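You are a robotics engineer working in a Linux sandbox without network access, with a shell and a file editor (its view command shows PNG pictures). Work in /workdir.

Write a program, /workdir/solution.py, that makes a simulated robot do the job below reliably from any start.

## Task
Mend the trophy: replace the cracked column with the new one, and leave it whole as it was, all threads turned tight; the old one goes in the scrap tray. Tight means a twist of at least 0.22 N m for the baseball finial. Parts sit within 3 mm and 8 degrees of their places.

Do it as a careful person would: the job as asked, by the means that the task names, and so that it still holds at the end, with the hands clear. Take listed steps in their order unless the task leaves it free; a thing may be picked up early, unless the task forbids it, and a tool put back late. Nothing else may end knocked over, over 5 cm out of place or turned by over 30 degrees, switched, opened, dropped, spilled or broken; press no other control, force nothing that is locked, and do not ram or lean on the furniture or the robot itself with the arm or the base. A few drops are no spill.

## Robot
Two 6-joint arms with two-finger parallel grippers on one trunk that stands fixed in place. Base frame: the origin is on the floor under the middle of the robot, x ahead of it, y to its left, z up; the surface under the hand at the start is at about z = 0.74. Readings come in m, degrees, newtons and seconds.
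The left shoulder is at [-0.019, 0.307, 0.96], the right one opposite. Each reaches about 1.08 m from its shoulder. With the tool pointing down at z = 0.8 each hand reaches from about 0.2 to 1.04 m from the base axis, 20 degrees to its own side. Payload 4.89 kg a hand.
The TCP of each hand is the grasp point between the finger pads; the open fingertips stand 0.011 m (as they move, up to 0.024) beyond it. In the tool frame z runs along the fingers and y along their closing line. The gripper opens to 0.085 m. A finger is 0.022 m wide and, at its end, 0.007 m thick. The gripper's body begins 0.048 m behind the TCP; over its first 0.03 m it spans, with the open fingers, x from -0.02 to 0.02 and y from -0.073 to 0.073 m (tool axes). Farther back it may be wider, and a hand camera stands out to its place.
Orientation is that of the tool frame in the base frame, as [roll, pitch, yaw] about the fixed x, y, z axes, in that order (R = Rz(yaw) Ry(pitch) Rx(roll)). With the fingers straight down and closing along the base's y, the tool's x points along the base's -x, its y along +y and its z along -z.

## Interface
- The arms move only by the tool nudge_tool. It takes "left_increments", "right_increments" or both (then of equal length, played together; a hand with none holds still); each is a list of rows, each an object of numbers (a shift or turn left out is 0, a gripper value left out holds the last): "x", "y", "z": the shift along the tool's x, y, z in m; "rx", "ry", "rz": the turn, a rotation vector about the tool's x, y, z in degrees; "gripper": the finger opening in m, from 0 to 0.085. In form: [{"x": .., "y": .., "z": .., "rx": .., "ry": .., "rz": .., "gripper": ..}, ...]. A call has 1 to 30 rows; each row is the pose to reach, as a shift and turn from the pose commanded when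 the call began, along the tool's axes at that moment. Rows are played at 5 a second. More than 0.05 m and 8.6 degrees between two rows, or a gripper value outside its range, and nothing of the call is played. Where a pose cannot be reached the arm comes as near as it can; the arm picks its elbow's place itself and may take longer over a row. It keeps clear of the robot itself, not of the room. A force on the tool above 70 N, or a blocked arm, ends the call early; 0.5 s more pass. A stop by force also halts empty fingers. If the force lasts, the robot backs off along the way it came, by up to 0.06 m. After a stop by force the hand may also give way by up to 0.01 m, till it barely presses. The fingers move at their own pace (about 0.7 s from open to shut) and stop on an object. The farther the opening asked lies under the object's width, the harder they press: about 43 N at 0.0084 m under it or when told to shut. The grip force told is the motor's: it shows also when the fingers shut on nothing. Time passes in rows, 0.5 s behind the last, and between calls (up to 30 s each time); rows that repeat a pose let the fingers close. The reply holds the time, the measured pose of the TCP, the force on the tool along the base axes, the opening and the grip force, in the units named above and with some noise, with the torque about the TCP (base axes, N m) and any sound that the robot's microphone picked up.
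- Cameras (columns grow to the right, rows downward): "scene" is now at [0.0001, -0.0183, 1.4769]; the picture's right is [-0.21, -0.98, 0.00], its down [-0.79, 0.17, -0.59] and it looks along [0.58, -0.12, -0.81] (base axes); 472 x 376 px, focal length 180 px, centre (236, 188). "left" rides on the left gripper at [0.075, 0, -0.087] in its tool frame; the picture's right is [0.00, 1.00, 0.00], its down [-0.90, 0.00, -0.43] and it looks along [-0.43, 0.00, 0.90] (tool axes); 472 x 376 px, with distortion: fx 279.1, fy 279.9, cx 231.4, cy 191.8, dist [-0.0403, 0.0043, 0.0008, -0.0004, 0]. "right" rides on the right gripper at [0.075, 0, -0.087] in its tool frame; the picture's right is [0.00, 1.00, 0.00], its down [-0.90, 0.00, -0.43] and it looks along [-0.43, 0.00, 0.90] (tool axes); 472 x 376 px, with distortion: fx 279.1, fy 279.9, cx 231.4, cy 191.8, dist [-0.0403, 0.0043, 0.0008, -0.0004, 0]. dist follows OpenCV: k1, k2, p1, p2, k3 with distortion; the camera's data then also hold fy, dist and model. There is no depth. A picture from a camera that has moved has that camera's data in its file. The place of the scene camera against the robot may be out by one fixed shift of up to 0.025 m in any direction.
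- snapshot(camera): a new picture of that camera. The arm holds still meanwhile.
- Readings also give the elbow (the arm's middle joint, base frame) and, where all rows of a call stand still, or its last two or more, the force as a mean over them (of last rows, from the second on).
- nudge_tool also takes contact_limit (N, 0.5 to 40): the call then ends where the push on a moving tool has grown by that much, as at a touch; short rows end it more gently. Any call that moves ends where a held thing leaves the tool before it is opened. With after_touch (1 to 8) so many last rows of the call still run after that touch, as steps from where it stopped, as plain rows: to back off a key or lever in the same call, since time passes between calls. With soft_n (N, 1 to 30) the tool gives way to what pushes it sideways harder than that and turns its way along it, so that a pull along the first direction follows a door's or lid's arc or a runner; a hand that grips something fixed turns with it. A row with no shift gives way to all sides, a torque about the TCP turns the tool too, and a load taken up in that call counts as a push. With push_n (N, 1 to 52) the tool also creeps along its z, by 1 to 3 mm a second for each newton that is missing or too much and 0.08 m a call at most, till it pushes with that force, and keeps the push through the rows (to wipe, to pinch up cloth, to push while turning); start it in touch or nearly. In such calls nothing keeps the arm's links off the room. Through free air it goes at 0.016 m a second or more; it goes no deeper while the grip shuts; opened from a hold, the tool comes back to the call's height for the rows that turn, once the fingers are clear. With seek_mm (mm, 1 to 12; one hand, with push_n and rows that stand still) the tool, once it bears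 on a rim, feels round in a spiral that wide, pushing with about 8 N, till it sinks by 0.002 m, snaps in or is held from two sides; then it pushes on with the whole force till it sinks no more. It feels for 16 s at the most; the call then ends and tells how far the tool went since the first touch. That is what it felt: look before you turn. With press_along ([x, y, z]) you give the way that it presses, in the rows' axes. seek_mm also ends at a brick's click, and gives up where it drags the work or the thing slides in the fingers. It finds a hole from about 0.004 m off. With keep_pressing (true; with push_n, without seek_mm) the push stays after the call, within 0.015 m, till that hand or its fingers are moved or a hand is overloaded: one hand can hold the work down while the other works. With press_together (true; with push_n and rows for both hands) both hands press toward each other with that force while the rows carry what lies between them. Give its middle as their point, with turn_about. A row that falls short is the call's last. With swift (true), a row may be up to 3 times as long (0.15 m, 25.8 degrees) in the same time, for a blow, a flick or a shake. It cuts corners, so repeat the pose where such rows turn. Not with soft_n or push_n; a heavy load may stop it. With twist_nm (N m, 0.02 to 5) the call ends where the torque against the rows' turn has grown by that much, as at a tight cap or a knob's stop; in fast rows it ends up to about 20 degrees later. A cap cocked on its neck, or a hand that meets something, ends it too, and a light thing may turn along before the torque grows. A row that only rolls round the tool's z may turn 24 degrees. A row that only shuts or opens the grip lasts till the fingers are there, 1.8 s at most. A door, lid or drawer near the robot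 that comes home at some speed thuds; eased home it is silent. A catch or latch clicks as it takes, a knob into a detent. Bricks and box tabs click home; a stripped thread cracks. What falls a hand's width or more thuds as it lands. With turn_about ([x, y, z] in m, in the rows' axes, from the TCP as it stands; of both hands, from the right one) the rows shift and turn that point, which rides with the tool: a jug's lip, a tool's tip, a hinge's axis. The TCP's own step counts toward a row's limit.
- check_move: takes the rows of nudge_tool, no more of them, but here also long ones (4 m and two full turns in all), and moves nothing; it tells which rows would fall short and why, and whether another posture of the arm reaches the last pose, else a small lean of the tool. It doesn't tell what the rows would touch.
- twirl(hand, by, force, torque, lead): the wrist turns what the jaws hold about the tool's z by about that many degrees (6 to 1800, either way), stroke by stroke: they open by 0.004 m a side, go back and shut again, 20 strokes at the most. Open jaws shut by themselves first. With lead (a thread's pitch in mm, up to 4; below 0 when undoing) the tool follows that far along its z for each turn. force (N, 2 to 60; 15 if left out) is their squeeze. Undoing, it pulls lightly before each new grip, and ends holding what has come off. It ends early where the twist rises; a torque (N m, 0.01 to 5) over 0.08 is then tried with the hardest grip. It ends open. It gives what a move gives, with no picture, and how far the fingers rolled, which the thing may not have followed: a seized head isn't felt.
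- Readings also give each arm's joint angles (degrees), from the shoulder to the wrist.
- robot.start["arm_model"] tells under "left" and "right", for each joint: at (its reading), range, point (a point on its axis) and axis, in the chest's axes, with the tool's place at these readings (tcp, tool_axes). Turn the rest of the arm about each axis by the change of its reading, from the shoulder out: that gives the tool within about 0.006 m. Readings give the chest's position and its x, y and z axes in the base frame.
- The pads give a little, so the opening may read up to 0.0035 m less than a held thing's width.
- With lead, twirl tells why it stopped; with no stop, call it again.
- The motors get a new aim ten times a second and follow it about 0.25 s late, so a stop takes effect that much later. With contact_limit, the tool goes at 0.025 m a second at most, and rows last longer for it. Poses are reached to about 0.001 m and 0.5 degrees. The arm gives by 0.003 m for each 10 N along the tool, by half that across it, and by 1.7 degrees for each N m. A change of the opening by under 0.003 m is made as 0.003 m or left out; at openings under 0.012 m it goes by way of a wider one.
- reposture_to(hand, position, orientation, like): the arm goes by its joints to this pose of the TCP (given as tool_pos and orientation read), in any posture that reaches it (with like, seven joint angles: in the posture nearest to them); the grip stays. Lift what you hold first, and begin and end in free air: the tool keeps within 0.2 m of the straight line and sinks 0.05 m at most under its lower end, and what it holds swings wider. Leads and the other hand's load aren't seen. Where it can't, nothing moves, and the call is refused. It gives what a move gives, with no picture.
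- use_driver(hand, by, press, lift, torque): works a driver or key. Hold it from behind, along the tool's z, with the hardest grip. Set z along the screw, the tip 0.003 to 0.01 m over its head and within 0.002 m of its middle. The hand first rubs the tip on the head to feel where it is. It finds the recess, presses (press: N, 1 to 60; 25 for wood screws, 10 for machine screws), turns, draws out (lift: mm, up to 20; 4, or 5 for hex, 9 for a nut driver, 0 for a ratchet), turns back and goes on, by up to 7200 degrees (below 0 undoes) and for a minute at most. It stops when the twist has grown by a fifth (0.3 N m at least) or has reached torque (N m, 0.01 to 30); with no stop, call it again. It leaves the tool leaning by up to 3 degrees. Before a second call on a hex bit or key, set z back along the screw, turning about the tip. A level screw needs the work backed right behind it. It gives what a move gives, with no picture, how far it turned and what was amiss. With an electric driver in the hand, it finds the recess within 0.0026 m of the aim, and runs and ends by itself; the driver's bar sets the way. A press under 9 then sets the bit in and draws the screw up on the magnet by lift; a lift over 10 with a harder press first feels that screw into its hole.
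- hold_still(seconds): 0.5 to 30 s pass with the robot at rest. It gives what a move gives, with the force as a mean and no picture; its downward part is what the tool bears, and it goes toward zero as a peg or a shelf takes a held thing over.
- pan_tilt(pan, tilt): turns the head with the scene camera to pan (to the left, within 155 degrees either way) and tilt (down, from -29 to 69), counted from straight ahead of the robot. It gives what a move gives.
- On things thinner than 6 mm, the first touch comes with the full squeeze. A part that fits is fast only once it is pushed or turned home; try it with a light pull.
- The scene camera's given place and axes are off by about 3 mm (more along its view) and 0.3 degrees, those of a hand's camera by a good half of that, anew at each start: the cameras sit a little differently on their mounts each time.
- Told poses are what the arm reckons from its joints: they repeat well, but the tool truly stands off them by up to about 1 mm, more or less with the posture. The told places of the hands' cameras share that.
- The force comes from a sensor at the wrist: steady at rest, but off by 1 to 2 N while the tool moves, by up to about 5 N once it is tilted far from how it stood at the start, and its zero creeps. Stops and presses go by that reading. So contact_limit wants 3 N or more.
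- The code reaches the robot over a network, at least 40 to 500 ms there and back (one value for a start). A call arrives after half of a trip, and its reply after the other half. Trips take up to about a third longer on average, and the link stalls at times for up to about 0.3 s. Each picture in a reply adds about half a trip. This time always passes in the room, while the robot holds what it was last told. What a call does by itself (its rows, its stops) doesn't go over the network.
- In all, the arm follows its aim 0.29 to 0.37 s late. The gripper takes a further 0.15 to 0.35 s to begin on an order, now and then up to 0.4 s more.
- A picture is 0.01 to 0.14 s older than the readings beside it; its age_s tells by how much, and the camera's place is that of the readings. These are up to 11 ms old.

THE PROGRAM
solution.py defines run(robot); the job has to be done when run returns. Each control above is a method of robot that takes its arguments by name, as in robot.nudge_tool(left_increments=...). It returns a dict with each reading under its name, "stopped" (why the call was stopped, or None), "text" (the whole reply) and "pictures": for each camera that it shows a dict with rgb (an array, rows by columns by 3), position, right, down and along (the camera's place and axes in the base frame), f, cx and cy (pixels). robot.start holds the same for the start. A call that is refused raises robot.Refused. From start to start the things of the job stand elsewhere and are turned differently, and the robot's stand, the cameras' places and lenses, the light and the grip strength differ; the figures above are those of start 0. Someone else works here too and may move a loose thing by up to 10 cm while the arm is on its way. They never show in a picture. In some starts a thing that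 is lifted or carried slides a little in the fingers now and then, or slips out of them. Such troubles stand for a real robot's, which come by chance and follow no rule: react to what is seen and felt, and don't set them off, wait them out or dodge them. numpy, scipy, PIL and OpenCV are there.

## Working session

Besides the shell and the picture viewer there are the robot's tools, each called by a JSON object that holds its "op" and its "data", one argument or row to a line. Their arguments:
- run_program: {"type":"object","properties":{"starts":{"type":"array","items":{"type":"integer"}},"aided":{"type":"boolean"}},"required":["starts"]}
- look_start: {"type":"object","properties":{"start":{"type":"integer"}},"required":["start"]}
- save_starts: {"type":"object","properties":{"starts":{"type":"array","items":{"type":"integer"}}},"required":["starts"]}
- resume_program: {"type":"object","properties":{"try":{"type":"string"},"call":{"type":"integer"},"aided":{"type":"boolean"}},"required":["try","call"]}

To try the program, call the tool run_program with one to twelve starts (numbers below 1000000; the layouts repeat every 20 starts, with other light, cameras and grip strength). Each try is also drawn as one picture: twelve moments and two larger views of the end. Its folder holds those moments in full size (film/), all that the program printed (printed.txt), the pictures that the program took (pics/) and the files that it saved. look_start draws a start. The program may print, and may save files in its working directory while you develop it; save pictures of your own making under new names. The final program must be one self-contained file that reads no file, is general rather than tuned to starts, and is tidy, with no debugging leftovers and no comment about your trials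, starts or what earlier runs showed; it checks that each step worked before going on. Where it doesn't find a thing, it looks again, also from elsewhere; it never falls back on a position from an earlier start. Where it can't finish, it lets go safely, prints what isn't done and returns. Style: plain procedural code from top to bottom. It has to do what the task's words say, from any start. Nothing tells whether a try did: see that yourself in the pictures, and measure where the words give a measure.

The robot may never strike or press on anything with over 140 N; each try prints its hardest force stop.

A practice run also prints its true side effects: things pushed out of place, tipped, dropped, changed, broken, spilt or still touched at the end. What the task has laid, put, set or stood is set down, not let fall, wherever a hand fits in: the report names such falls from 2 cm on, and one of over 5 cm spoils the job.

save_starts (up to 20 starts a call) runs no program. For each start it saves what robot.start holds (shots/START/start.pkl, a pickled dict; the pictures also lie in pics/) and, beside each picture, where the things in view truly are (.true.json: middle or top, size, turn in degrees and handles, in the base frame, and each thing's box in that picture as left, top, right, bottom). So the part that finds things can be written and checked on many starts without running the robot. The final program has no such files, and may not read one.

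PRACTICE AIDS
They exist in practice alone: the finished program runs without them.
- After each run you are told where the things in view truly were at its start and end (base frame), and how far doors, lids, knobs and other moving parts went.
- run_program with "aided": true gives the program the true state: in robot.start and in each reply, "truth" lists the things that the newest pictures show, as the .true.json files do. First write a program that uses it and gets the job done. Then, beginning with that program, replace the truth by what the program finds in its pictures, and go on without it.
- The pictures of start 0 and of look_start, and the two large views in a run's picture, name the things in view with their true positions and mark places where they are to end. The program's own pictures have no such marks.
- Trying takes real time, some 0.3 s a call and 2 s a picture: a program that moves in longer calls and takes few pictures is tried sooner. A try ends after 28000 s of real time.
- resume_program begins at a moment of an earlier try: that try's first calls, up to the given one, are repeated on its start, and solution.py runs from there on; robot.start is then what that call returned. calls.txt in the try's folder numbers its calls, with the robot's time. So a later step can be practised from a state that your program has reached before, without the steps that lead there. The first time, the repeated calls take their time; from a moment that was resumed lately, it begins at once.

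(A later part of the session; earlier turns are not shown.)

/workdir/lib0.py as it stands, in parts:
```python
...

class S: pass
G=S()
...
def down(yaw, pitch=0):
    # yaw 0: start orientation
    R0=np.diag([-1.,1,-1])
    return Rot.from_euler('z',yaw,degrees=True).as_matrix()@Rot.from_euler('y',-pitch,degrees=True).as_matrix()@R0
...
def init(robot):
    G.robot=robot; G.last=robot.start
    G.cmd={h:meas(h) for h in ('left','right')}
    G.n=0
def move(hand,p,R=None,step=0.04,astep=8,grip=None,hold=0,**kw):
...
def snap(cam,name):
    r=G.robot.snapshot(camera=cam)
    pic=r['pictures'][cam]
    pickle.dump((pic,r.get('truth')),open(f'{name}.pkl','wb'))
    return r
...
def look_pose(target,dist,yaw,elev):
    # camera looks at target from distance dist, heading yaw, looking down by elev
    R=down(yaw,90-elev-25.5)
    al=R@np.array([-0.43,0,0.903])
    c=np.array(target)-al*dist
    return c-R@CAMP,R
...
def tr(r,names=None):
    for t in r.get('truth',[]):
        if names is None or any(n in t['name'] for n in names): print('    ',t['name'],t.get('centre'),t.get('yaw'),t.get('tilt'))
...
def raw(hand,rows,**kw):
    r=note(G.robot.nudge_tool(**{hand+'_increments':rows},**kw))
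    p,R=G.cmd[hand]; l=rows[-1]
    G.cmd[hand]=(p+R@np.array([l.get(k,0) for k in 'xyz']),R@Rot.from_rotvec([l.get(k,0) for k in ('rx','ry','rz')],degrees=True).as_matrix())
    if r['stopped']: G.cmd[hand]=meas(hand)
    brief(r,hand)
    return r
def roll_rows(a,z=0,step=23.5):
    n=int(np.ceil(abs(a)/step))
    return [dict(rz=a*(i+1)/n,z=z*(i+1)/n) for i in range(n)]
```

```bash
cd /workdir; ls -la --time-style=full-iso runs/00[4-9]*/{solution.py,printed.txt,film} -d | cut -c24-; cat runs/004*/printed.txt
```

```text
t 4096 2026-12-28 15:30:59.503518576 +0000 runs/004_start1/film
t 2774 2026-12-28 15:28:55.769452862 +0000 runs/004_start1/printed.txt
t 4290 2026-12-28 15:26:17.841832880 +0000 runs/004_start1/solution.py
t 4096 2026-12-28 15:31:00.511518533 +0000 runs/004_start2/film
t 2871 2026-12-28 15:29:02.329310660 +0000 runs/004_start2/printed.txt
t 4290 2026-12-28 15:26:18.920584483 +0000 runs/004_start2/solution.py
t 4096 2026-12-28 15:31:05.327518327 +0000 runs/004_start3/film
t 2810 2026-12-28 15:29:03.912165455 +0000 runs/004_start3/printed.txt
t 4290 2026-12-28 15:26:18.787776263 +0000 runs/004_start3/solution.py
t 4096 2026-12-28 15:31:14.791517923 +0000 runs/004_start4/film
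t 2809 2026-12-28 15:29:10.663327106 +0000 runs/004_start4/printed.txt
t 4290 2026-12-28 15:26:18.874904220 +0000 runs/004_start4/solution.py
move left [0.4  0.25 1.2 ] -> [0.3998 0.2499 1.1999] ang 0.22 F [-0.1, 0.0, 0.3] T [0.03, -0.02, -0.02] w 0.0851 0.1 stop None t 1.7 []
move right [ 0.313 -0.101  1.06 ] -> [ 0.3127 -0.1008  1.0596] ang 0.14 F [0.1, 0.1, 0.5] T [0.02, 0.0, 0.01] w 0.0504 0.0 stop None t 4.3 []
   t 6.2 p [0.313, -0.1009, 1.0597] [-179.9, 0.0, 47.5] F [-0.1, 0.4, 0.4] None T [-0.05, -0.01, 0.0] w 0.0504 0.0 j7 164.8 stop None real 1590.9
      | right joints allow a turn about the tool's z of: [10.0, -340.0]
move right [ 0.313 -0.101  0.98 ] -> [ 0.3125 -0.101   0.9799] ang 0.17 F [-0.3, -0.3, 0.6] T [0.06, -0.05, 0.01] w 0.0504 0.1 stop None t 7.5 []
   t 9.6 p [0.3129, -0.1013, 0.98] [-179.9, 0.1, 47.6] F [0.0, -1.3, 1.0] [0.43, -0.62, 0.87] T [0.29, 0.18, -0.13] w 0.0341 30.8 j7 164.7 stop None real 1604.5
      | right joints allow a turn about the tool's z of: [10.0, -340.0]
   t 13.4 p [0.3128, -0.1011, 0.9811] [-179.9, -0.1, 17.4] F [0.3, -0.2, 0.0] None T [-0.01, 0.02, -0.04] w 0.0341 30.3 j7 -165.1 stop None real 1644.8
      | right joints allow a turn about the tool's z of: [340.0, -10.0]
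     trophy base [0.313, -0.101, 0.849] -121.0 0
     trophy urn [0.313, -0.101, 0.923] -121.0 0
     baseball finial [0.313, -0.101, 0.972] -151.0 0
   t 19.4 p [0.3129, -0.1013, 0.9812] [-179.9, 0.0, 47.3] F [0.1, 0.3, -0.2] None T [-0.05, -0.01, 0.0] w 0.0341 30.0 j7 165.0 stop None real 1675.9
      | right joints allow a turn about the tool's z of: [10.0, -340.0]
     trophy base [0.313, -0.101, 0.849] -121.0 0
     trophy urn [0.313, -0.101, 0.923] -121.0 0
     baseball finial [0.313, -0.101, 0.972] -151.0 0
   t 23.1 p [0.3127, -0.101, 0.9823] [-179.9, -0.1, 17.6] F [0.7, -0.5, 0.8] None T [-0.01, 0.07, -0.03] w 0.0341 29.9 j7 -165.2 stop None real 1713.2
      | right joints allow a turn about the tool's z of: [340.0, -10.0]
     trophy base [0.313, -0.101, 0.849] -121.0 0
     trophy urn [0.313, -0.101, 0.923] -121.0 0
     baseball finial [0.313, -0.101, 0.973] 179.0 0
   t 28.8 p [0.3128, -0.1011, 0.9825] [-179.9, 0.0, 47.6] F [0.0, -0.7, 0.0] None T [0.11, 0.0, 0.0] w 0.0343 30.4 j7 164.7 stop None real 1734.1
      | right joints allow a turn about the tool's z of: [10.0, -340.0]
     trophy base [0.313, -0.101, 0.849] -121.0 0
     trophy urn [0.313, -0.101, 0.923] -121.0 0
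     baseball finial [0.313, -0.101, 0.973] 179.0 0
     trophy base [0.313, -0.101, 0.849] -121.0 0
     new column [0.529, -0.001, 0.775] -43.0 0
     marble disc [0.313, -0.101, 0.866] -121.0 0
     cup riser [0.313, -0.101, 0.886] -121.0 0
     trophy urn [0.313, -0.101, 0.923] -121.0 0
     baseball finial [0.313, -0.101, 0.973] 179.0 0
     cracked column [0.313, -0.101, 0.812] -121.0 0
     scrap None -90.0 None
     scrap tray [0.41, 0.24, 0.755] -90.0 0
move left [0.4  0.25 1.2 ] -> [0.3995 0.2498 1.1991] ang 0.14 F [0.0, -0.4, -0.1] T [0.07, -0.02, 0.02] w 0.0853 0.1 stop None t 1.3 []
move right [ 0.504 -0.028  1.06 ] -> [ 0.5038 -0.0272  1.0596] ang 0.2 F [-0.6, 0.1, 0.1] T [-0.02, -0.09, -0.02] w 0.0504 0.0 stop None t 3.4 []
   t 5.3 p [0.5041, -0.0274, 1.0596] [-179.9, 0.1, 43.4] F [-0.6, -0.6, 0.1] None T [0.07, -0.1, 0.0] w 0.0504 0.0 j7 164.9 stop None real 1590.9
      | right joints allow a turn about the tool's z of: [10.0, -340.0]
move right [ 0.504 -0.028  0.98 ] -> [ 0.5046 -0.0272  0.9799] ang 0.24 F [-0.4, -0.5, -0.1] T [0.06, -0.05, 0.01] w 0.0504 0.0 stop None t 6.6 []
   t 8.9 p [0.5048, -0.0273, 0.98] [-179.8, 0.0, 43.6] F [-0.5, 0.6, 1.1] [-0.24, -0.51, -0.13] T [-0.37, -0.17, 0.15] w 0.034 41.5 j7 164.7 stop None real 1604.6
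      | right joints allow a turn about the tool's z of: [10.0, -340.0]
   t 12.7 p [0.5047, -0.0282, 0.981] [-179.8, -0.1, 13.6] F [1.8, -1.4, -0.6] None T [0.31, -0.16, -0.03] w 0.034 40.8 j7 -165.3 stop None real 1644.7
      | right joints allow a turn about the tool's z of: [340.0, -10.0]
     trophy base [0.504, -0.028, 0.849] -77.0 0
     trophy urn [0.504, -0.028, 0.923] -77.0 0
     baseball finial [0.503, -0.028, 0.972] -107.0 0
   t 18.7 p [0.504, -0.0279, 0.9814] [-179.8, 0.0, 43.5] F [0.1, -0.8, 0.4] None T [0.17, 0.15, -0.03] w 0.0336 40.9 j7 164.8 stop None real 1678.9
      | right joints allow a turn about the tool's z of: [10.0, -340.0]
     trophy base [0.504, -0.028, 0.849] -77.0 0
     trophy urn [0.504, -0.028, 0.923] -77.0 0
     baseball finial [0.504, -0.028, 0.972] -107.0 0
   t 22.4 p [0.5044, -0.0281, 0.9826] [-179.8, 0.0, 13.7] F [-1.2, -3.6, 0.2] None T [0.05, -0.06, -0.04] w 0.0336 40.6 j7 -165.4 stop None real 1715.2
      | right joints allow a turn about the tool's z of: [340.0, -10.0]
     trophy base [0.504, -0.028, 0.849] -77.0 0
     trophy urn [0.504, -0.028, 0.923] -77.0 0
     baseball finial [0.504, -0.028, 0.973] -137.0 0
   t 28.5 p [0.5042, -0.0281, 0.9824] [179.8, 0.0, 43.6] F [0.6, -0.5, -0.3] None T [0.04, 0.06, -0.03] w 0.0349 40.6 j7 164.8 stop None real 1740.3
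      | right joints allow a turn about the tool's z of: [10.0, -340.0]
     trophy base [0.504, -0.028, 0.849] -77.0 0
     trophy urn [0.504, -0.028, 0.923] -77.0 0
     baseball finial [0.504, -0.028, 0.973] -137.0 0
     trophy base [0.504, -0.028, 0.849] -77.0 0
     new column [0.396, -0.395, 0.775] 83.0 0
     column ring [0.504, -0.028, 0.853] -77.0 0
     marble disc [0.504, -0.028, 0.866] -77.0 0
     cup riser [0.504, -0.028, 0.886] -77.0 0
     trophy urn [0.504, -0.028, 0.923] -77.0 0
     baseball finial [0.504, -0.028, 0.973] -137.0 0
     cracked column [0.504, -0.028, 0.812] -77.0 0
     scrap None -90.0 None
     trophy leaflet [0.723, -0.085, 0.873] -95.0 0
     scrap tray [0.41, 0.24, 0.755] -90.0 0
move left [0.4  0.25 1.2 ] -> [0.4002 0.2498 1.1993] ang 0.22 F [0.1, -0.6, -0.2] T [0.09, 0.0, 0.01] w 0.0851 0.0 stop None t 1.8 []
move right [ 0.453 -0.159  1.06 ] -> [ 0.4529 -0.1588  1.0594] ang 0.22 F [0.8, 0.1, -0.3] T [-0.01, 0.12, 0.02] w 0.0503 0.0 stop None t 4.3 []
   t 6.7 p [0.4531, -0.159, 1.0597] [-179.9, 0.1, 32.0] F [0.1, 0.8, -0.4] None T [-0.1, 0.0, 0.02] w 0.0503 0.1 j7 165.0 stop None real 1593.9
      | right joints allow a turn about the tool's z of: [10.0, -340.0]
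move right [ 0.453 -0.159  0.98 ] -> [ 0.4534 -0.1589  0.9798] ang 0.14 F [0.0, 0.2, -0.1] T [-0.05, 0.01, 0.02] w 0.0503 0.1 stop None t 8.2 []
   t 10.8 p [0.4532, -0.1588, 0.9803] [-179.9, 0.0, 32.3] F [0.1, 3.8, 0.0] [-0.18, 2.14, 0.03] T [-0.1, 0.0, 0.01] w 0.0344 42.5 j7 164.8 stop None real 1607.7
      | right joints allow a turn about the tool's z of: [10.0, -340.0]
   t 14.7 p [0.4534, -0.1587, 0.9817] [-179.9, 0.0, 2.0] F [0.9, 0.5, 0.2] None T [0.0, 0.14, -0.02] w 0.0344 41.4 j7 -164.9 stop None real 1649.5
      | right joints allow a turn about the tool's z of: [340.0, -10.0]
     trophy base [0.453, -0.159, 0.849] -98.0 0
     trophy urn [0.453, -0.159, 0.923] -98.0 0
     baseball finial [0.453, -0.159, 0.972] -129.0 0
   t 20.2 p [0.4532, -0.1589, 0.9816] [-179.8, 0.0, 32.0] F [0.5, -0.1, 0.0] None T [0.03, 0.11, 0.0] w 0.034 38.2 j7 165.0 stop None real 1676.8
      | right joints allow a turn about the tool's z of: [10.0, -340.0]
     trophy base [0.453, -0.159, 0.849] -98.0 0
     trophy urn [0.453, -0.159, 0.923] -98.0 0
     baseball finial [0.453, -0.159, 0.972] -129.0 0
   t 24.2 p [0.4526, -0.159, 0.9825] [-179.8, -0.1, 2.2] F [-0.3, -0.6, 0.0] None T [0.23, 0.01, -0.02] w 0.034 38.0 j7 -165.2 stop None real 1713.1
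      | right joints allow a turn about the tool's z of: [340.0, -10.0]
     trophy base [0.453, -0.159, 0.849] -98.0 0
     trophy urn [0.453, -0.159, 0.923] -98.0 0
     baseball finial [0.453, -0.159, 0.973] -158.0 0
   t 30.5 p [0.4528, -0.1589, 0.9821] [179.8, 0.1, 32.2] F [-0.6, 0.6, -0.1] None T [-0.06, -0.05, 0.03] w 0.034 42.2 j7 165.1 stop None real 1739.7
      | right joints allow a turn about the tool's z of: [10.0, -340.0]
     trophy base [0.453, -0.159, 0.849] -98.0 0
     trophy urn [0.453, -0.159, 0.923] -98.0 0
     baseball finial [0.453, -0.159, 0.973] -158.0 0
     trophy base [0.453, -0.159, 0.849] -98.0 0
     new column [0.353, -0.371, 0.775] -22.0 0
     column ring [0.453, -0.159, 0.853] -98.0 0
     marble disc [0.453, -0.159, 0.866] -98.0 0
     cup riser [0.453, -0.159, 0.886] -98.0 0
     trophy urn [0.453, -0.159, 0.923] -98.0 0
     baseball finial [0.453, -0.159, 0.973] -158.0 0
     cracked column [0.453, -0.159, 0.812] -98.0 0
     scrap None -90.0 None
     trophy leaflet [0.656, -0.214, 0.873] -88.0 0
move left [0.4  0.25 1.2 ] -> [0.4001 0.2502 1.1998] ang 0.3 F [-0.3, -0.5, 0.2] T [0.05, -0.06, 0.01] w 0.0851 0.2 stop None t 2.3 []
move right [ 0.407 -0.303  1.06 ] -> [ 0.4065 -0.3023  1.0602] ang 0.17 F [0.0, -0.7, 0.3] T [0.11, 0.0, 0.0] w 0.0505 0.1 stop None t 4.0 []
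   t 6.3 p [0.4074, -0.3025, 1.06] [-179.8, 0.1, 12.3] F [0.2, -0.3, -0.2] None T [0.06, 0.02, 0.0] w 0.0505 0.0 j7 164.8 stop None real 1593.3
      | right joints allow a turn about the tool's z of: [10.0, -340.0]
move right [ 0.407 -0.303  0.98 ] -> [ 0.4064 -0.3024  0.9797] ang 0.28 F [-0.2, -0.3, 0.6] T [0.05, -0.03, 0.02] w 0.0505 0.0 stop None t 7.6 []
   t 9.9 p [0.4067, -0.303, 0.9802] [-179.8, 0.1, 12.6] F [1.8, -1.6, -0.1] [0.32, -1.31, 0.44] T [0.08, -0.01, -0.08] w 0.034 40.2 j7 164.5 stop None real 1605.5
      | right joints allow a turn about the tool's z of: [10.0, -340.0]
   t 13.6 p [0.406, -0.3028, 0.9817] [180.0, 0.1, -17.4] F [-3.5, -1.3, 1.2] None T [0.11, 0.02, -0.04] w 0.034 40.5 j7 -165.4 stop None real 1648.1
      | right joints allow a turn about the tool's z of: [340.0, -10.0]
     trophy base [0.406, -0.303, 0.85] -18.0 0
     trophy urn [0.406, -0.303, 0.923] -18.0 0
     baseball finial [0.407, -0.303, 0.973] -53.0 0
   t 20.2 p [0.407, -0.3029, 0.9813] [180.0, 0.0, 12.4] F [-0.2, -0.3, 0.0] None T [0.01, -0.05, 0.03] w 0.0343 39.7 j7 164.8 stop None real 1687.6
      | right joints allow a turn about the tool's z of: [10.0, -340.0]
     trophy base [0.405, -0.303, 0.849] -18.0 0
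     trophy urn [0.405, -0.303, 0.923] -18.0 0
     baseball finial [0.405, -0.303, 0.972] -53.0 0
   t 23.9 p [0.4079, -0.3021, 0.9826] [180.0, 0.1, -17.2] F [3.3, 0.8, -0.5] None T [0.02, 0.05, -0.03] w 0.0343 39.5 j7 -165.4 stop None real 1722.8
      | right joints allow a turn about the tool's z of: [340.0, -10.0]
     trophy base [0.406, -0.302, 0.849] -15.0 0
     trophy urn [0.406, -0.302, 0.923] -15.0 0
     baseball finial [0.406, -0.302, 0.973] -82.0 0
   t 30.2 p [0.4072, -0.3021, 0.9827] [-179.9, 0.1, 12.5] F [0.5, 1.2, -0.1] None T [0.05, -0.02, 0.01] w 0.0343 40.0 j7 164.8 stop None real 1748.6
      | right joints allow a turn about the tool's z of: [10.0, -340.0]
     trophy base [0.406, -0.302, 0.849] -15.0 0
     trophy urn [0.406, -0.302, 0.923] -15.0 0
     baseball finial [0.406, -0.302, 0.973] -83.0 0
     trophy base [0.406, -0.302, 0.849] -15.0 0
     new column [0.572, -0.429, 0.775] 74.0 0
     column ring [0.406, -0.302, 0.853] -15.0 0
     marble disc [0.406, -0.302, 0.866] -15.0 0
     cup riser [0.406, -0.302, 0.886] -15.0 0
     trophy urn [0.406, -0.302, 0.923] -15.0 0
     baseball finial [0.406, -0.302, 0.973] -83.0 0
     cracked column [0.406, -0.302, 0.812] -15.0 0
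     scrap None -90.0 None
     trophy leaflet [0.77, -0.133, 0.873] -106.0 0
```

```bash
cd /workdir; python3 - <<'EOF'
s=open('lib0.py').read()
s=s.replace("class S: pass","import builtins\ndef print(*a):\n    with open('log.txt','a') as f: builtins.print(*a,file=f)\nclass S: pass")
open('lib0.py','w').write(s)
EOF
cat > explore4.py <<'EOF'
def tip(w): return 0.011+np.sqrt(0.05714**2-(w/2-0.0049)**2)-0.04303
def grasp(xy,zlow,w,yaw,th):
    t=np.radians(th); h=np.array([np.cos(np.radians(yaw)),np.sin(np.radians(yaw))])
    below=tip(w)*np.cos(t)+0.011*np.sin(t)
    ahead=(tip(w)*np.sin(t)-0.011*np.cos(t)+0.003) if th else 0
    return np.array([*(np.array(xy)-h*ahead),zlow+below]),down(yaw,th)
def run(robot):
    init(robot)
    T=np.array([0.453,-0.159])
    up=np.array([0,0,1.])
    p,R=look_pose([*T,0.955],0.21,-90,8)
    move('left',p+[0,0.05,0.1],R); move('left',p,R)
    G.cmd['right']=(np.array([*T,0.9823]),down(-148))
    for k in range(2,14):
        r=raw('right',roll_rows(-330,-0.00115))
        r=raw('right',[dict(z=-0.0015)]*3)
        tr(r,['base','urn','finial'])
        if r['right_mean force'][2]>-2: break
        r=raw('right',[dict(z=0.0015),dict(z=0.0015,gripper=0.044)]+[dict(q,z=0.0015) for q in roll_rows(330)][:-1]+[dict(rz=330,z=0.0015,gripper=0.025)])
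    print('strokes',k+1)
    snap('left','fin_free')
    p,R=G.cmd['right']
    move('right',p+up*0.03,step=0.01)
    tr(snap('left','fin_up'),['base','finial'])
    raw('right',roll_rows(165))
    snap('right','fin_hand')
    move('right',[0.47,-0.30,1.01],down(0))
    move('right',[0.47,-0.30,0.79])
    move('right',[0.47,-0.30,0.765],step=0.005,contact_limit=4)
    r=raw('right',[dict(gripper=0.06)]); tr(r,['finial'])
    move('right',[0.47,-0.30,0.85],grip=0.085)
    snap('right','fin_table')
    move('right',[0.47,-0.30,1.03])
    # urn
    move('right',[*T,1.03],down(82))
    snap('right','urn_top')
    move('right',[*T,0.94])
    raw('right',[dict(gripper=0.045)]*2)
    snap('right','urn_hand0')
    move('right',[*T,1.02],step=0.015)
    tr(snap('left','urn_up'),['base','urn'])
    move('right',[0.47,-0.42,1.02],down(20))
    move('right',[0.47,-0.42,0.795])
    move('right',[0.47,-0.42,0.77],step=0.005,contact_limit=4)
    r=raw('right',[dict(gripper=0.085)]); tr(r,['urn'])
    move('right',[0.47,-0.42,0.86])
    snap('right','urn_table')
    move('right',[0.47,-0.42,1.03])
    for name,z0,zg,w,park in [('riser',0.873,0.002,0.04,(0.47,-0.53)),('disc',0.859,0.002,0.058,(0.48,0.05)),('ring',0.847,0.002,0.05,(0.38,0.0)),('cracked',0.777,0.035,0.042,(0.41,0.24))]:
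        p,R=grasp(T,z0+zg,w,20,35)
        zt=0.975-z0
        move('right',p+up*zt,R)
        snap('right',name+'_top')
        move('right',p,R)
        raw('right',[dict(gripper=w-0.012)]*2)
        snap('right',name+'_hand0')
        move('right',p+up*zt,R,step=0.015)
        tr(snap('left',name+'_up'),['base',name])
        snap('right',name+'_hand1')
        if name=='disc': move('left',[0.35,0.45,1.15],down(0))
        q,R=grasp(park,0.74+zg,w,20 if name!='cracked' else 45,35)
        move('right',[q[0],q[1],p[2]+zt],R)
        move('right',q+up*0.015,R)
        move('right',q-up*0.004,R,step=0.005,contact_limit=4)
        r=raw('right',[dict(gripper=0.085)]); tr(r,[name])
        move('right',q+up*0.08,R)
        snap('right',name+'_table')
        move('right',[q[0],q[1],1.02],R)
    for i,(el,d,z) in enumerate([(10,0.16,0.94),(20,0.25,0.86),(40,0.18,0.80)]):
        p,R=look_pose([*T,z],d,20,el)
        move('right',p,R); snap('right',f'rod{i}')
    tr(snap('scene','scene1'))
EOF
cat lib0.py explore4.py > solution.py; cat runs/004_start3/calls.txt
```

```text
1 1.8 s nudge_tool
2 4.3 s nudge_tool
3 6.7 s nudge_tool
4 8.2 s nudge_tool
5 10.8 s nudge_tool
6 14.7 s nudge_tool
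7 20.2 s nudge_tool
8 24.2 s nudge_tool
9 30.5 s nudge_tool
10 30.9 s snapshot
```

{"op": "resume_program", "data": {
  "try": "004_start3",
  "call": 9,
  "aided": true
}}

```text
start 3: the program ran to its end; ended at 233 s after 110 calls; force stops 0; side effects: bt base is still touched; picture: runs/005_start3/film.png
truly, at the start (base frame, m): trophy base middle [0.453, -0.159, 0.849], turned -98.0 degrees; new column middle [0.353, -0.371, 0.775], turned -22.0 degrees; column ring middle [0.453, -0.159, 0.853], turned -98.0 degrees; marble disc middle [0.453, -0.159, 0.866], turned -98.0 degrees; cup riser middle [0.453, -0.159, 0.886], turned -98.0 degrees; trophy urn middle [0.453, -0.159, 0.923], turned -98.0 degrees; baseball finial middle [0.453, -0.159, 0.971], turned -98.0 degrees; cracked column middle [0.453, -0.159, 0.812], turned -98.0 degrees; scrap top [0.41, 0.24, 0.744], turned -90.0 degrees; trophy leaflet middle [0.656, -0.214, 0.873], turned -88.0 degrees
truly, at the end (base frame, m): trophy base middle [0.458, -0.158, 0.852], turned -98.0 degrees; new column middle [0.353, -0.371, 0.775], turned -22.0 degrees; column ring middle [0.38, -0.001, 0.746], turned -95.0 degrees; marble disc middle [0.482, 0.05, 0.747], turned -93.0 degrees; baseball finial middle [0.471, -0.3, 0.764], turned -174.0 degrees; cracked column middle [0.411, 0.241, 0.779], turned -69.0 degrees; scrap top [0.41, 0.24, 0.744], turned -90.0 degrees; trophy leaflet middle [0.656, -0.214, 0.873], turned -88.0 degrees; scrap tray middle [0.41, 0.24, 0.755], turned -90.0 degrees
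```

```bash
cd /workdir; cat $(ls -d runs/* | tail -1)/log.txt | grep -v "joints allow" | cut -c1-220
```

```text
move left [ 0.453  -0.015   1.0989] -> [ 0.4525 -0.0147  1.0999] ang 0.24 F [-2.5, 1.0, 1.3] T [0.07, -0.19, 0.34] w 0.0851 0.1 stop None t 34.1 []
move left [ 0.453  -0.065   0.9989] -> [ 0.4529 -0.0646  0.9991] ang 0.22 F [-2.1, 0.8, 1.6] T [0.13, -0.16, 0.32] w 0.0851 0.0 stop None t 35.6 []
   t 39.6 p [0.4531, -0.1589, 0.9832] [179.8, 0.0, 2.1] F [0.3, 0.4, 0.0] None T [0.0, 0.04, -0.02] w 0.034 42.3 j7 -164.9 stop None real 2314.1
   t 41.1 p [0.4531, -0.1589, 0.9833] [179.8, 0.1, 2.1] F [0.4, 0.6, -6.2] [0.67, 0.72, -5.2] T [-0.05, 0.02, 0.04] w 0.034 42.1 j7 -164.9 stop None real 2325.7
     trophy base [0.453, -0.159, 0.849] -98.0 0
     trophy urn [0.453, -0.159, 0.923] -98.0 0
     baseball finial [0.453, -0.159, 0.975] 172.0 0
   t 46.4 p [0.453, -0.1589, 0.9837] [-180.0, 0.0, 32.1] F [0.2, 0.7, 0.2] None T [-0.12, 0.05, 0.03] w 0.0344 41.4 j7 165.0 stop None real 2347.5
   t 50.4 p [0.4529, -0.1589, 0.9849] [180.0, -0.1, 2.3] F [0.4, 0.1, 0.2] None T [-0.01, 0.04, -0.03] w 0.0344 41.8 j7 -165.2 stop None real 2378.3
   t 51.9 p [0.4529, -0.1588, 0.9849] [180.0, -0.1, 2.3] F [0.3, 0.0, -3.0] [0.53, 0.01, -2.78] T [0.03, 0.05, 0.04] w 0.0344 42.1 j7 -165.2 stop None real 2391.8
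     trophy base [0.453, -0.159, 0.849] -98.0 0
     trophy urn [0.453, -0.159, 0.923] -98.0 0
     baseball finial [0.453, -0.159, 0.976] 130.0 0
   t 57.2 p [0.4528, -0.1589, 0.9847] [-179.9, 0.1, 32.1] F [0.0, 1.0, 0.0] None T [-0.12, 0.07, -0.03] w 0.0344 34.9 j7 165.0 stop None real 2414.0
   t 61.2 p [0.4528, -0.1586, 0.9859] [-179.9, 0.1, 2.3] F [0.6, -0.2, -0.3] None T [0.02, 0.09, -0.04] w 0.0344 35.1 j7 -165.2 stop None real 2442.9
   t 62.7 p [0.4528, -0.1586, 0.9859] [-179.9, 0.1, 2.3] F [0.8, 0.0, -3.4] [0.99, -0.03, -3.38] T [0.04, 0.1, 0.03] w 0.0344 35.1 j7 -165.2 stop None real 2453.1
     trophy base [0.453, -0.159, 0.849] -98.0 0
     trophy urn [0.453, -0.159, 0.923] -98.0 0
     baseball finial [0.453, -0.159, 0.977] 86.0 0
   t 67.8 p [0.4529, -0.1589, 0.986] [-179.8, 0.0, 32.0] F [0.4, 0.2, 0.2] None T [-0.05, 0.02, 0.0] w 0.034 42.3 j7 164.9 stop None real 2476.6
   t 71.8 p [0.4528, -0.159, 0.9872] [-179.8, 0.0, 2.2] F [-1.2, 0.1, -0.1] None T [-0.03, -0.1, -0.03] w 0.034 41.5 j7 -165.2 stop None real 2510.0
   t 73.3 p [0.4528, -0.159, 0.9872] [-179.8, 0.0, 2.1] F [-0.6, 0.3, -3.5] [-0.4, 0.39, -3.32] T [-0.01, -0.11, 0.01] w 0.034 41.5 j7 -165.1 stop None real 2521.1
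     trophy base [0.453, -0.159, 0.849] -98.0 0
     trophy urn [0.453, -0.159, 0.923] -98.0 0
     baseball finial [0.453, -0.159, 0.978] 42.0 0
   t 78.7 p [0.4528, -0.1589, 0.9872] [-179.9, 0.1, 32.3] F [0.0, 0.7, 0.2] None T [-0.08, 0.02, -0.02] w 0.0344 42.6 j7 164.7 stop None real 2543.6
   t 82.6 p [0.4531, -0.1588, 0.9882] [180.0, 0.1, 2.1] F [0.6, -0.2, 0.6] None T [0.02, 0.07, 0.0] w 0.0344 41.7 j7 -165.0 stop None real 2579.2
   t 84.2 p [0.4532, -0.1587, 0.9896] [180.0, 0.1, 2.0] F [-0.1, -0.3, -0.3] [0.14, -0.15, -0.38] T [0.03, 0.01, 0.0] w 0.0344 41.5 j7 -164.9 stop None real 2592.5
     trophy base [0.453, -0.159, 0.849] -98.0 0
     trophy urn [0.453, -0.159, 0.923] -98.0 0
     baseball finial [0.453, -0.159, 0.98] 8.0 0
strokes 7
move right [ 0.453  -0.159   1.0195] -> [ 0.4528 -0.159   1.0199] ang 0.1 F [-0.1, 0.0, -1.7] T [0.01, 0.0, -0.01] w 0.0344 41.8 stop None t 86.3 []
     trophy base [0.453, -0.159, 0.849] -98.0 0
     baseball finial [0.453, -0.159, 1.011] 8.0 0
   t 89.3 p [0.4529, -0.1593, 1.0194] [-180.0, 0.0, -162.8] F [0.7, 0.4, -0.9] None T [-0.07, 0.1, -0.02] w 0.0344 41.4 j7 -0.1 stop None real 2619.1
move right [ 0.47 -0.3   1.01] -> [ 0.4705 -0.3005  1.0104] ang 0.54 F [0.5, 0.7, -0.6] T [-0.1, 0.08, -0.02] w 0.0344 41.2 stop None t 91.8 []
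move right [ 0.47 -0.3   0.79] -> [ 0.4707 -0.2999  0.7904] ang 0.22 F [0.2, -0.2, -0.5] T [0.03, 0.03, 0.0] w 0.0344 41.6 stop None t 94.0 []
move right [ 0.47  -0.3    0.765] -> [ 0.4713 -0.3     0.7736] ang 0.1 F [0.6, 0.0, 1.0] T [0.02, 0.01, -0.01] w 0.0344 41.3 stop stopped in row 6 (right hand): the force on the tool changed by as much as was asked; the 
clock: 96.0
left_tool_pos: [0.4533, -0.0646, 0.9994]
left_orientation: [179.7, 56.5, 89.9]
left_force: [-2.6, 1.1, 1.4]
left_wrist_torque: [0.09, -0.2, 0.37]
left_gripper_width: 0.0851
left_grip_force: 0.1
left_joint angles: [19.7, 14.4, 0.0, 122.1, 163.8, 38.3, -56.9]
left_elbow: [0.158, 0.3781, 1.372]
right_tool_pos: [0.4713, -0.3, 0.7736]
right_orientation: [-179.9, 0.0, -180.0]
right_force: [0.6, 0.0, 1.0]
right_wrist_torque: [0.02, 0.01, -0.01]
right_gripper_width: 0.0344
right_grip_force: 41.3
right_joint angles: [-1.9, 17.7, 0.0, 135.3, 153.1, 90.1, -1.8]
right_elbow: [0.189, -0.4171, 1.365]
chest position: [0.0001, 0.0001, 0.9598]
chest axes: [[1.0, 0.0, 0.0], [0.0, 1.0, 0.0], [0.0, 0.0, 1.0]]
head pan, tilt: [-7.8, 55.9]
stopped in row 6 (right hand): the force on the tool changed by as much as was asked; the commanded pose now lies on the row's line, as far along as the tool got
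   t 97.6 p [0.4713, -0.2999, 0.7736] [-179.9, 0.0, -180.0] F [0.4, 0.0, 0.5] [0.29, -0.09, 0.67] T [-0.01, 0.05, -0.01] w 0.0607 0.0 j7 -1.8 stop None real 2649.9
     baseball finial [0.471, -0.3, 0.764] -174.0 0
move right [ 0.47 -0.3   0.85] -> [ 0.4693 -0.3001  0.8498] ang 0.0 F [0.9, -0.1, -0.1] T [0.02, 0.12, -0.02] w 0.0851 0.0 stop None t 99.5 []
move right [ 0.47 -0.3   1.03] -> [ 0.4684 -0.3001  1.0303] ang 0.1 F [0.2, -0.1, 0.0] T [0.01, 0.03, -0.02] w 0.0851 0.0 stop None t 102.0 []
move right [ 0.453 -0.159  1.03 ] -> [ 0.452  -0.1592  1.0301] ang 0.49 F [0.7, -0.2, 0.4] T [0.04, 0.09, -0.01] w 0.0851 0.1 stop None t 105.1 []
move right [ 0.453 -0.159  0.94 ] -> [ 0.452  -0.1596  0.94  ] ang 0.37 F [0.9, 0.0, 0.9] T [0.0, 0.14, 0.0] w 0.0851 0.1 stop None t 107.2 []
   t 109.2 p [0.452, -0.1597, 0.9403] [-179.8, 0.3, -97.7] F [1.5, 0.3, 1.9] [1.21, 0.3, 1.48] T [-0.04, 0.14, -0.01] w 0.0562 41.2 j7 -65.3 stop None real 2683.8
move right [ 0.453 -0.159  1.02 ] -> [ 0.4515 -0.1598  1.02  ] ang 0.37 F [0.2, 0.4, -0.4] T [-0.04, 0.03, -0.02] w 0.0562 42.0 stop None t 111.9 []
     trophy base [0.453, -0.159, 0.849] -98.0 0
     trophy urn [0.452, -0.159, 1.003] -98.0 0
     baseball finial [0.471, -0.3, 0.764] -174.0 0
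move right [ 0.47 -0.42  1.02] -> [ 0.4698 -0.4209  1.0198] ang 0.28 F [0.5, 1.3, 0.1] T [-0.18, 0.09, -0.01] w 0.0562 41.5 stop None t 115.0 []
move right [ 0.47  -0.42   0.795] -> [ 0.4696 -0.4207  0.7943] ang 0.2 F [-0.2, -0.3, 0.4] T [0.04, -0.03, 0.0] w 0.0562 41.2 stop None t 117.3 []
move right [ 0.47 -0.42  0.77] -> [ 0.4697 -0.4208  0.7812] ang 0.2 F [-0.3, 0.5, 1.5] T [0.0, 0.04, 0.0] w 0.0562 41.6 stop stopped in row 5 (right hand): the force on the tool changed by as much as was asked; the comma
clock: 119.2
left_tool_pos: [0.4533, -0.0646, 0.9995]
left_orientation: [179.7, 56.5, 89.9]
left_force: [-2.4, 1.1, 0.8]
left_wrist_torque: [0.01, -0.2, 0.34]
left_gripper_width: 0.0851
left_grip_force: 0.1
left_joint angles: [19.7, 14.4, 0.0, 122.1, 163.8, 38.3, -56.9]
left_elbow: [0.1569, 0.378, 1.3721]
right_tool_pos: [0.4697, -0.4208, 0.7812]
right_orientation: [180.0, 0.0, -159.8]
right_force: [-0.3, 0.5, 1.5]
right_wrist_torque: [0.0, 0.04, 0.0]
right_gripper_width: 0.0562
right_grip_force: 41.6
right_joint angles: [-19.2, 14.5, 0.0, 138.1, 152.7, 90.0, -39.4]
right_elbow: [0.163, -0.4491, 1.3709]
chest position: [0.0, 0.0001, 0.9598]
chest axes: [[1.0, 0.0, 0.0], [0.0, 1.0, 0.0], [0.0, 0.0, 1.0]]
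head pan, tilt: [-7.8, 55.9]
stopped in row 5 (right hand): the force on the tool changed by as much as was asked; the commanded pose now lies on the row's line, as far along as the tool got
   t 120.9 p [0.4697, -0.4207, 0.7812] [180.0, 0.0, -159.8] F [-0.2, 0.4, 0.2] [-0.24, 0.42, 0.49] T [-0.04, -0.01, 0.0] w 0.0847 0.2 j7 -39.4 stop None real 2729.5
     trophy urn [0.471, -0.42, 0.764] -160.0 0
move right [ 0.47 -0.42  0.86] -> [ 0.4697 -0.4198  0.8598] ang 0.1 F [-0.1, 0.2, -0.5] T [-0.02, -0.01, -0.01] w 0.0847 0.1 stop None t 122.3 []
move right [ 0.47 -0.42  1.03] -> [ 0.4696 -0.4196  1.0302] ang 0.1 F [0.2, -0.1, -0.4] T [0.01, 0.04, -0.02] w 0.0847 0.0 stop None t 124.8 []
move right [ 0.4462 -0.1615  1.0022] -> [ 0.4467 -0.1614  1.0025] ang 0.1 F [1.8, -0.7, 1.7] T [0.03, 0.35, 0.06] w 0.0847 0.0 stop None t 127.3 []
move right [ 0.4462 -0.1615  0.9002] -> [ 0.4463 -0.161   0.9006] ang 0.0 F [1.1, 0.2, 1.8] T [-0.07, 0.28, -0.01] w 0.0847 0.1 stop None t 129.4 []
   t 132.5 p [0.4463, -0.1612, 0.9005] [179.9, 34.9, -160.0] F [1.1, 0.0, 1.7] [1.13, 0.11, 1.66] T [-0.03, 0.26, 0.0] w 0.0377 42.2 j7 -3.6 stop None real 2763.8
move right [ 0.4462 -0.1615  1.0022] -> [ 0.4465 -0.1613  1.003 ] ang 0.14 F [1.3, -0.3, 0.3] T [0.03, 0.19, 0.01] w 0.0377 42.5 stop None t 135.4 []
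     trophy base [0.453, -0.159, 0.849] -98.0 0
     cup riser [0.454, -0.159, 0.988] -96.0 0
     baseball finial [0.471, -0.3, 0.764] -174.0 0
move right [ 0.4632 -0.5325  1.0022] -> [ 0.4627 -0.5325  1.0027] ang 0.2 F [1.3, 0.6, 1.1] T [-0.09, 0.27, -0.04] w 0.0377 41.9 stop None t 139.5 []
move right [ 0.4632 -0.5325  0.7822] -> [ 0.4631 -0.531   0.7825] ang 0.14 F [2.0, 0.2, 1.7] T [-0.06, 0.38, 0.0] w 0.0377 42.1 stop None t 141.6 []
move right [ 0.4632 -0.5325  0.7632] -> [ 0.463  -0.5322  0.767 ] ang 0.2 F [1.4, 0.4, 1.2] T [-0.07, 0.21, -0.04] w 0.0374 42.1 stop stopped in row 4 (right hand): the force on the tool changed by as much as was asked; 
clock: 143.6
left_tool_pos: [0.4533, -0.0647, 0.9995]
left_orientation: [179.7, 56.5, 89.9]
left_force: [-1.8, 1.1, 1.0]
left_wrist_torque: [0.03, -0.12, 0.26]
left_gripper_width: 0.0851
left_grip_force: 0.1
left_joint angles: [19.7, 14.5, 0.0, 122.1, 163.8, 38.3, -56.9]
left_elbow: [0.1581, 0.3778, 1.372]
right_tool_pos: [0.463, -0.5322, 0.767]
right_orientation: [179.9, 34.9, -159.9]
right_force: [1.4, 0.4, 1.2]
right_wrist_torque: [-0.07, 0.21, -0.04]
right_gripper_width: 0.0374
right_grip_force: 42.1
right_joint angles: [-55.4, 26.5, 0.0, 153.7, 190.0, 56.3, -72.5]
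right_elbow: [0.1729, -0.5719, 1.3411]
chest position: [0.0, 0.0, 0.9598]
chest axes: [[1.0, 0.0, 0.0], [0.0, 1.0, 0.0001], [0.0, -0.0001, 1.0]]
head pan, tilt: [-7.8, 55.9]
stopped in row 4 (right hand): the force on the tool changed by as much as was asked; the commanded pose now lies on the row's line, as far along as the tool got
   t 145.5 p [0.463, -0.5321, 0.767] [179.9, 34.9, -159.9] F [1.4, 0.4, 0.9] [1.35, 0.58, 0.95] T [-0.07, 0.26, -0.03] w 0.0851 0.2 j7 -72.5 stop None real 2823.9
     cup riser [0.47, -0.53, 0.753] -95.0 0
move right [ 0.4632 -0.5325  0.8472] -> [ 0.4631 -0.5322  0.8472] ang 0.27 F [1.3, 0.1, 1.5] T [-0.05, 0.27, -0.02] w 0.0851 0.0 stop None t 147.0 []
move right [ 0.4632 -0.5325  1.02  ] -> [ 0.4625 -0.5322  1.0206] ang 0.22 F [2.0, 0.1, 0.9] T [-0.04, 0.31, -0.01] w 0.0851 0.0 stop None t 149.5 []
move right [ 0.448  -0.1608  0.9995] -> [ 0.4485 -0.1602  0.9997] ang 0.27 F [1.6, -0.1, 1.4] T [-0.02, 0.3, 0.02] w 0.0851 0.1 stop None t 152.6 []
move right [ 0.448  -0.1608  0.8835] -> [ 0.4485 -0.1605  0.8835] ang 0.32 F [1.4, 0.0, 1.4] T [-0.01, 0.27, 0.02] w 0.0851 0.1 stop None t 154.7 []
   t 157.2 p [0.4487, -0.1606, 0.8838] [-179.9, 35.3, -160.1] F [1.4, 0.0, 1.4] [1.46, 0.13, 1.54] T [-0.04, 0.27, 0.0] w 0.0536 33.2 j7 -3.4 stop None real 2855.9
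move right [ 0.448  -0.1608  0.9995] -> [ 0.4491 -0.1605  0.9996] ang 0.27 F [1.5, 0.3, -0.1] T [-0.05, 0.25, -0.02] w 0.0536 33.9 stop None t 160.3 []
     trophy base [0.453, -0.159, 0.849] -98.0 0
     marble disc [0.453, -0.159, 0.982] -93.0 0
     baseball finial [0.471, -0.3, 0.764] -174.0 0
move left [0.35 0.45 1.15] -> [0.3485 0.4502 1.1498] ang 0.42 F [-0.2, -0.1, 0.0] T [0.02, -0.02, -0.03] w 0.0851 0.2 stop None t 165.2 []
move right [0.475  0.0482 0.9995] -> [0.4762 0.0488 0.9993] ang 0.32 F [1.0, -0.5, 0.8] T [0.04, 0.27, 0.02] w 0.0536 33.6 stop None t 167.3 []
move right [0.475  0.0482 0.7795] -> [0.4771 0.0486 0.779 ] ang 0.35 F [1.2, 0.6, 1.0] T [-0.12, 0.31, -0.04] w 0.0536 33.6 stop None t 169.6 []
move right [0.475  0.0482 0.7605] -> [0.4778 0.0488 0.7649] ang 0.41 F [1.9, -0.1, 1.8] T [0.0, 0.32, 0.03] w 0.0536 33.1 stop stopped in row 4 (right hand): the force on the tool changed by as much as was asked; the com
clock: 171.5
left_tool_pos: [0.3485, 0.4504, 1.15]
left_orientation: [-179.8, 0.0, 180.0]
left_force: [-0.3, 0.0, 0.4]
left_wrist_torque: [-0.01, -0.03, -0.01]
left_gripper_width: 0.0851
left_grip_force: 0.0
left_joint angles: [-33.7, -32.4, 0.0, 111.6, 79.1, 89.8, -33.7]
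left_elbow: [-0.1261, 0.2881, 1.319]
right_tool_pos: [0.4778, 0.0488, 0.7649]
right_orientation: [-180.0, 35.4, -160.1]
right_force: [1.9, -0.1, 1.8]
right_wrist_torque: [0.0, 0.32, 0.03]
right_gripper_width: 0.0536
right_grip_force: 33.1
right_joint angles: [40.6, 41.5, 0.0, 119.7, 194.8, 101.8, 17.1]
right_elbow: [0.269, -0.2309, 1.2781]
chest position: [0.0, 0.0001, 0.9598]
chest axes: [[1.0, 0.0, 0.0], [0.0, 1.0, 0.0], [0.0, 0.0, 1.0]]
head pan, tilt: [-7.8, 55.9]
stopped in row 4 (right hand): the force on the tool changed by as much as was asked; the commanded pose now lies on the row's line, as far along as the tool got
   t 173.2 p [0.4777, 0.0488, 0.7649] [-180.0, 35.4, -160.1] F [1.5, -0.1, 1.5] [1.63, -0.22, 1.67] T [-0.02, 0.31, 0.02] w 0.0847 0.0 j7 17.1 stop None real 2920.7
     marble disc [0.482, 0.05, 0.747] -93.0 0
move right [0.475  0.0482 0.8445] -> [0.4747 0.0479 0.8449] ang 0.41 F [1.1, 0.6, 0.6] T [-0.07, 0.17, -0.06] w 0.0847 0.1 stop None t 174.6 []
move right [0.475  0.0482 1.02  ] -> [0.4749 0.0476 1.0207] ang 0.41 F [0.7, 0.9, 1.4] T [-0.15, 0.21, -0.11] w 0.0847 0.2 stop None t 177.1 []
move right [ 0.4471 -0.1612  1.0009] -> [ 0.4469 -0.1612  1.0011] ang 0.34 F [1.2, 0.5, 1.5] T [-0.08, 0.29, -0.05] w 0.0847 0.1 stop None t 179.2 []
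move right [ 0.4471 -0.1612  0.8729] -> [ 0.4466 -0.1618  0.8737] ang 0.41 F [2.1, 0.1, 1.9] T [-0.04, 0.4, 0.01] w 0.0847 0.1 stop None t 181.5 []
   t 183.5 p [0.4464, -0.1616, 0.8738] [-180.0, 34.6, -160.1] F [1.4, -0.4, 2.0] [1.43, -0.16, 1.93] T [-0.01, 0.3, 0.03] w 0.0466 32.6 j7 -3.4 stop None real 2951.3
move right [ 0.4471 -0.1612  1.0009] -> [ 0.4469 -0.1614  1.0016] ang 0.41 F [1.0, -0.4, 0.6] T [0.05, 0.2, 0.02] w 0.0466 31.7 stop None t 186.8 []
     trophy base [0.453, -0.159, 0.849] -98.0 0
     column ring [0.453, -0.159, 0.981] -95.0 0
     baseball finial [0.471, -0.3, 0.764] -174.0 0
move right [ 0.3741 -0.0022  1.0009] -> [ 0.3739 -0.0022  1.0015] ang 0.32 F [1.2, -0.7, 1.2] T [0.06, 0.25, 0.04] w 0.0466 32.1 stop None t 189.8 []
move right [ 0.3741 -0.0022  0.7809] -> [ 0.3733 -0.0022  0.7812] ang 0.32 F [0.8, -0.1, 1.8] T [-0.04, 0.27, -0.01] w 0.0466 32.0 stop None t 192.0 []
move right [ 0.3741 -0.0022  0.7619] -> [ 0.3739 -0.0015  0.7671] ang 0.41 F [1.5, 0.5, 1.3] T [-0.06, 0.28, -0.04] w 0.0466 32.0 stop stopped in row 4 (right hand): the force on the tool changed by as much as was asked;
clock: 193.9
left_tool_pos: [0.3485, 0.4503, 1.15]
left_orientation: [-179.8, 0.0, 180.0]
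left_force: [0.0, -0.2, 0.2]
left_wrist_torque: [0.03, 0.02, -0.02]
left_gripper_width: 0.0851
left_grip_force: 0.1
left_joint angles: [-33.7, -32.4, 0.0, 111.6, 79.1, 89.8, -33.7]
left_elbow: [-0.1261, 0.2881, 1.319]
right_tool_pos: [0.3739, -0.0015, 0.7671]
right_orientation: [-180.0, 34.6, -160.1]
right_force: [1.5, 0.5, 1.3]
right_wrist_torque: [-0.06, 0.28, -0.04]
right_gripper_width: 0.0466
right_grip_force: 32.0
right_joint angles: [44.7, 36.6, 0.0, 135.4, 204.1, 103.8, 20.8]
right_elbow: [0.2353, -0.2372, 1.301]
chest position: [0.0, 0.0001, 0.9598]
chest axes: [[1.0, 0.0, 0.0], [0.0, 1.0, 0.0], [0.0, 0.0, 1.0]]
head pan, tilt: [-7.8, 55.9]
stopped in row 4 (right hand): the force on the tool changed by as much as was asked; the commanded pose now lies on the row's line, as far along as the tool got
   t 195.6 p [0.3738, -0.0026, 0.7671] [-180.0, 34.6, -160.1] F [1.8, 0.7, 1.9] [1.59, 0.58, 1.82] T [-0.12, 0.38, -0.05] w 0.0851 0.0 j7 20.7 stop None real 2996.9
     column ring [0.38, -0.001, 0.746] -95.0 0
move right [ 0.3741 -0.0022  0.8459] -> [ 0.3737 -0.0028  0.8455] ang 0.26 F [0.7, 0.4, 0.5] T [-0.05, 0.14, -0.07] w 0.0851 0.0 stop None t 197.0 []
move right [ 0.3741 -0.0022  1.02  ] -> [ 0.3731 -0.0034  1.0197] ang 0.19 F [1.4, 0.0, 1.1] T [-0.02, 0.28, 0.0] w 0.0851 0.1 stop None t 199.5 []
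move right [ 0.4464 -0.1614  1.035 ] -> [ 0.4448 -0.1626  1.0353] ang 0.22 F [1.2, 0.0, 1.2] T [-0.02, 0.26, -0.01] w 0.0851 0.0 stop None t 201.4 []
move right [ 0.4464 -0.1614  0.837 ] -> [ 0.4451 -0.162   0.8373] ang 0.32 F [1.0, -0.1, 1.4] T [-0.03, 0.25, 0.0] w 0.0851 0.0 stop None t 203.9 []
   t 207.1 p [0.4451, -0.162, 0.8371] [-179.8, 35.2, -160.0] F [1.1, 0.2, 1.0] [1.09, 0.15, 1.31] T [-0.04, 0.21, -0.03] w 0.0392 41.1 j7 -3.5 stop None real 3025.6
move right [ 0.4464 -0.1614  1.035 ] -> [ 0.4448 -0.1624  1.0355] ang 0.19 F [1.4, -0.1, 0.4] T [-0.01, 0.24, -0.01] w 0.0392 42.0 stop None t 211.3 []
     trophy base [0.453, -0.159, 0.849] -98.0 0
     baseball finial [0.471, -0.3, 0.764] -174.0 0
     cracked column [0.454, -0.159, 1.01] -94.0 0
move right [0.405 0.235 1.035] -> [0.4037 0.2348 1.035 ] ang 0.31 F [1.2, -0.7, 0.9] T [0.05, 0.24, 0.06] w 0.0392 42.0 stop None t 215.5 []
move right [0.405 0.235 0.815] -> [0.4043 0.2336 0.8149] ang 0.32 F [1.2, -0.2, 0.7] T [-0.01, 0.25, 0.04] w 0.0392 41.7 stop None t 217.7 []
move right [0.405 0.235 0.796] -> [0.4047 0.2346 0.8041] ang 0.32 F [1.6, -0.3, 1.9] T [0.04, 0.25, 0.04] w 0.0392 41.8 stop stopped in row 4 (right hand): the force on the tool changed by as much as was asked; the comma
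clock: 219.4
left_tool_pos: [0.3485, 0.4504, 1.15]
left_orientation: [-179.8, 0.0, 180.0]
left_force: [-0.2, 0.2, 0.3]
left_wrist_torque: [-0.02, -0.02, -0.02]
left_gripper_width: 0.0851
left_grip_force: 0.0
left_joint angles: [-33.7, -32.4, 0.0, 111.6, 79.1, 89.8, -33.7]
left_elbow: [-0.1261, 0.2881, 1.319]
right_tool_pos: [0.4047, 0.2346, 0.8041]
right_orientation: [-179.9, 35.3, -135.0]
right_force: [1.6, -0.3, 1.9]
right_wrist_torque: [0.04, 0.25, 0.04]
right_gripper_width: 0.0392
right_grip_force: 41.8
right_joint angles: [53.4, 43.3, 0.0, 102.7, 181.0, 94.9, 6.9]
right_elbow: [0.228, -0.1819, 1.269]
chest position: [0.0, 0.0001, 0.9598]
chest axes: [[1.0, 0.0, 0.0], [0.0, 1.0, 0.0], [0.0, 0.0, 1.0]]
head pan, tilt: [-7.8, 55.9]
stopped in row 4 (right hand): the force on the tool changed by as much as was asked; the commanded pose now lies on the row's line, as far along as the tool got
   t 221.2 p [0.4046, 0.2345, 0.804] [-180.0, 35.3, -135.0] F [1.4, -0.5, 1.6] [1.52, -0.56, 1.56] T [0.0, 0.3, 0.06] w 0.0851 0.0 j7 6.9 stop None real 3079.1
     cracked column [0.411, 0.241, 0.779] -69.0 0
move right [0.405 0.235 0.88 ] -> [0.4045 0.2338 0.8801] ang 0.22 F [0.9, -0.6, 0.7] T [0.07, 0.19, 0.04] w 0.0851 0.0 stop None t 222.5 []
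move right [0.405 0.235 1.02 ] -> [0.4048 0.2348 1.02  ] ang 0.31 F [1.5, -0.1, 0.5] T [0.02, 0.24, 0.02] w 0.0851 0.1 stop None t 224.8 []
move right [ 0.4124 -0.1738  0.9784] -> [ 0.4126 -0.1738  0.9797] ang 0.17 F [1.8, 0.0, 1.5] T [-0.05, 0.3, 0.03] w 0.0851 0.0 stop None t 228.0 []
move right [ 0.3398 -0.2002  0.9362] -> [ 0.3933 -0.1809  0.9682] ang 7.2 F [2.2, -0.4, 1.5] T [0.01, 0.36, 0.08] w 0.0851 0.2 stop None t 229.7 []
move right [ 0.4215 -0.1705  0.8677] -> [ 0.4822 -0.1493  0.9186] ang 7.4 F [-4.5, -6.3, 19.6] T [0.08, 0.36, 0.08] w 0.0851 0.1 stop None t 231.8 []
     trophy base [0.458, -0.158, 0.852] -98.0 3
     new column [0.353, -0.371, 0.775] -22.0 0
     column ring [0.38, -0.001, 0.746] -95.0 0
     marble disc [0.482, 0.05, 0.747] -93.0 0
     baseball finial [0.471, -0.3, 0.764] -174.0 0
     cracked column [0.411, 0.241, 0.779] -69.0 0
     scrap None -90.0 None
     trophy leaflet [0.656, -0.214, 0.873] -88.0 0
     scrap tray [0.41, 0.24, 0.755] -90.0 0
```

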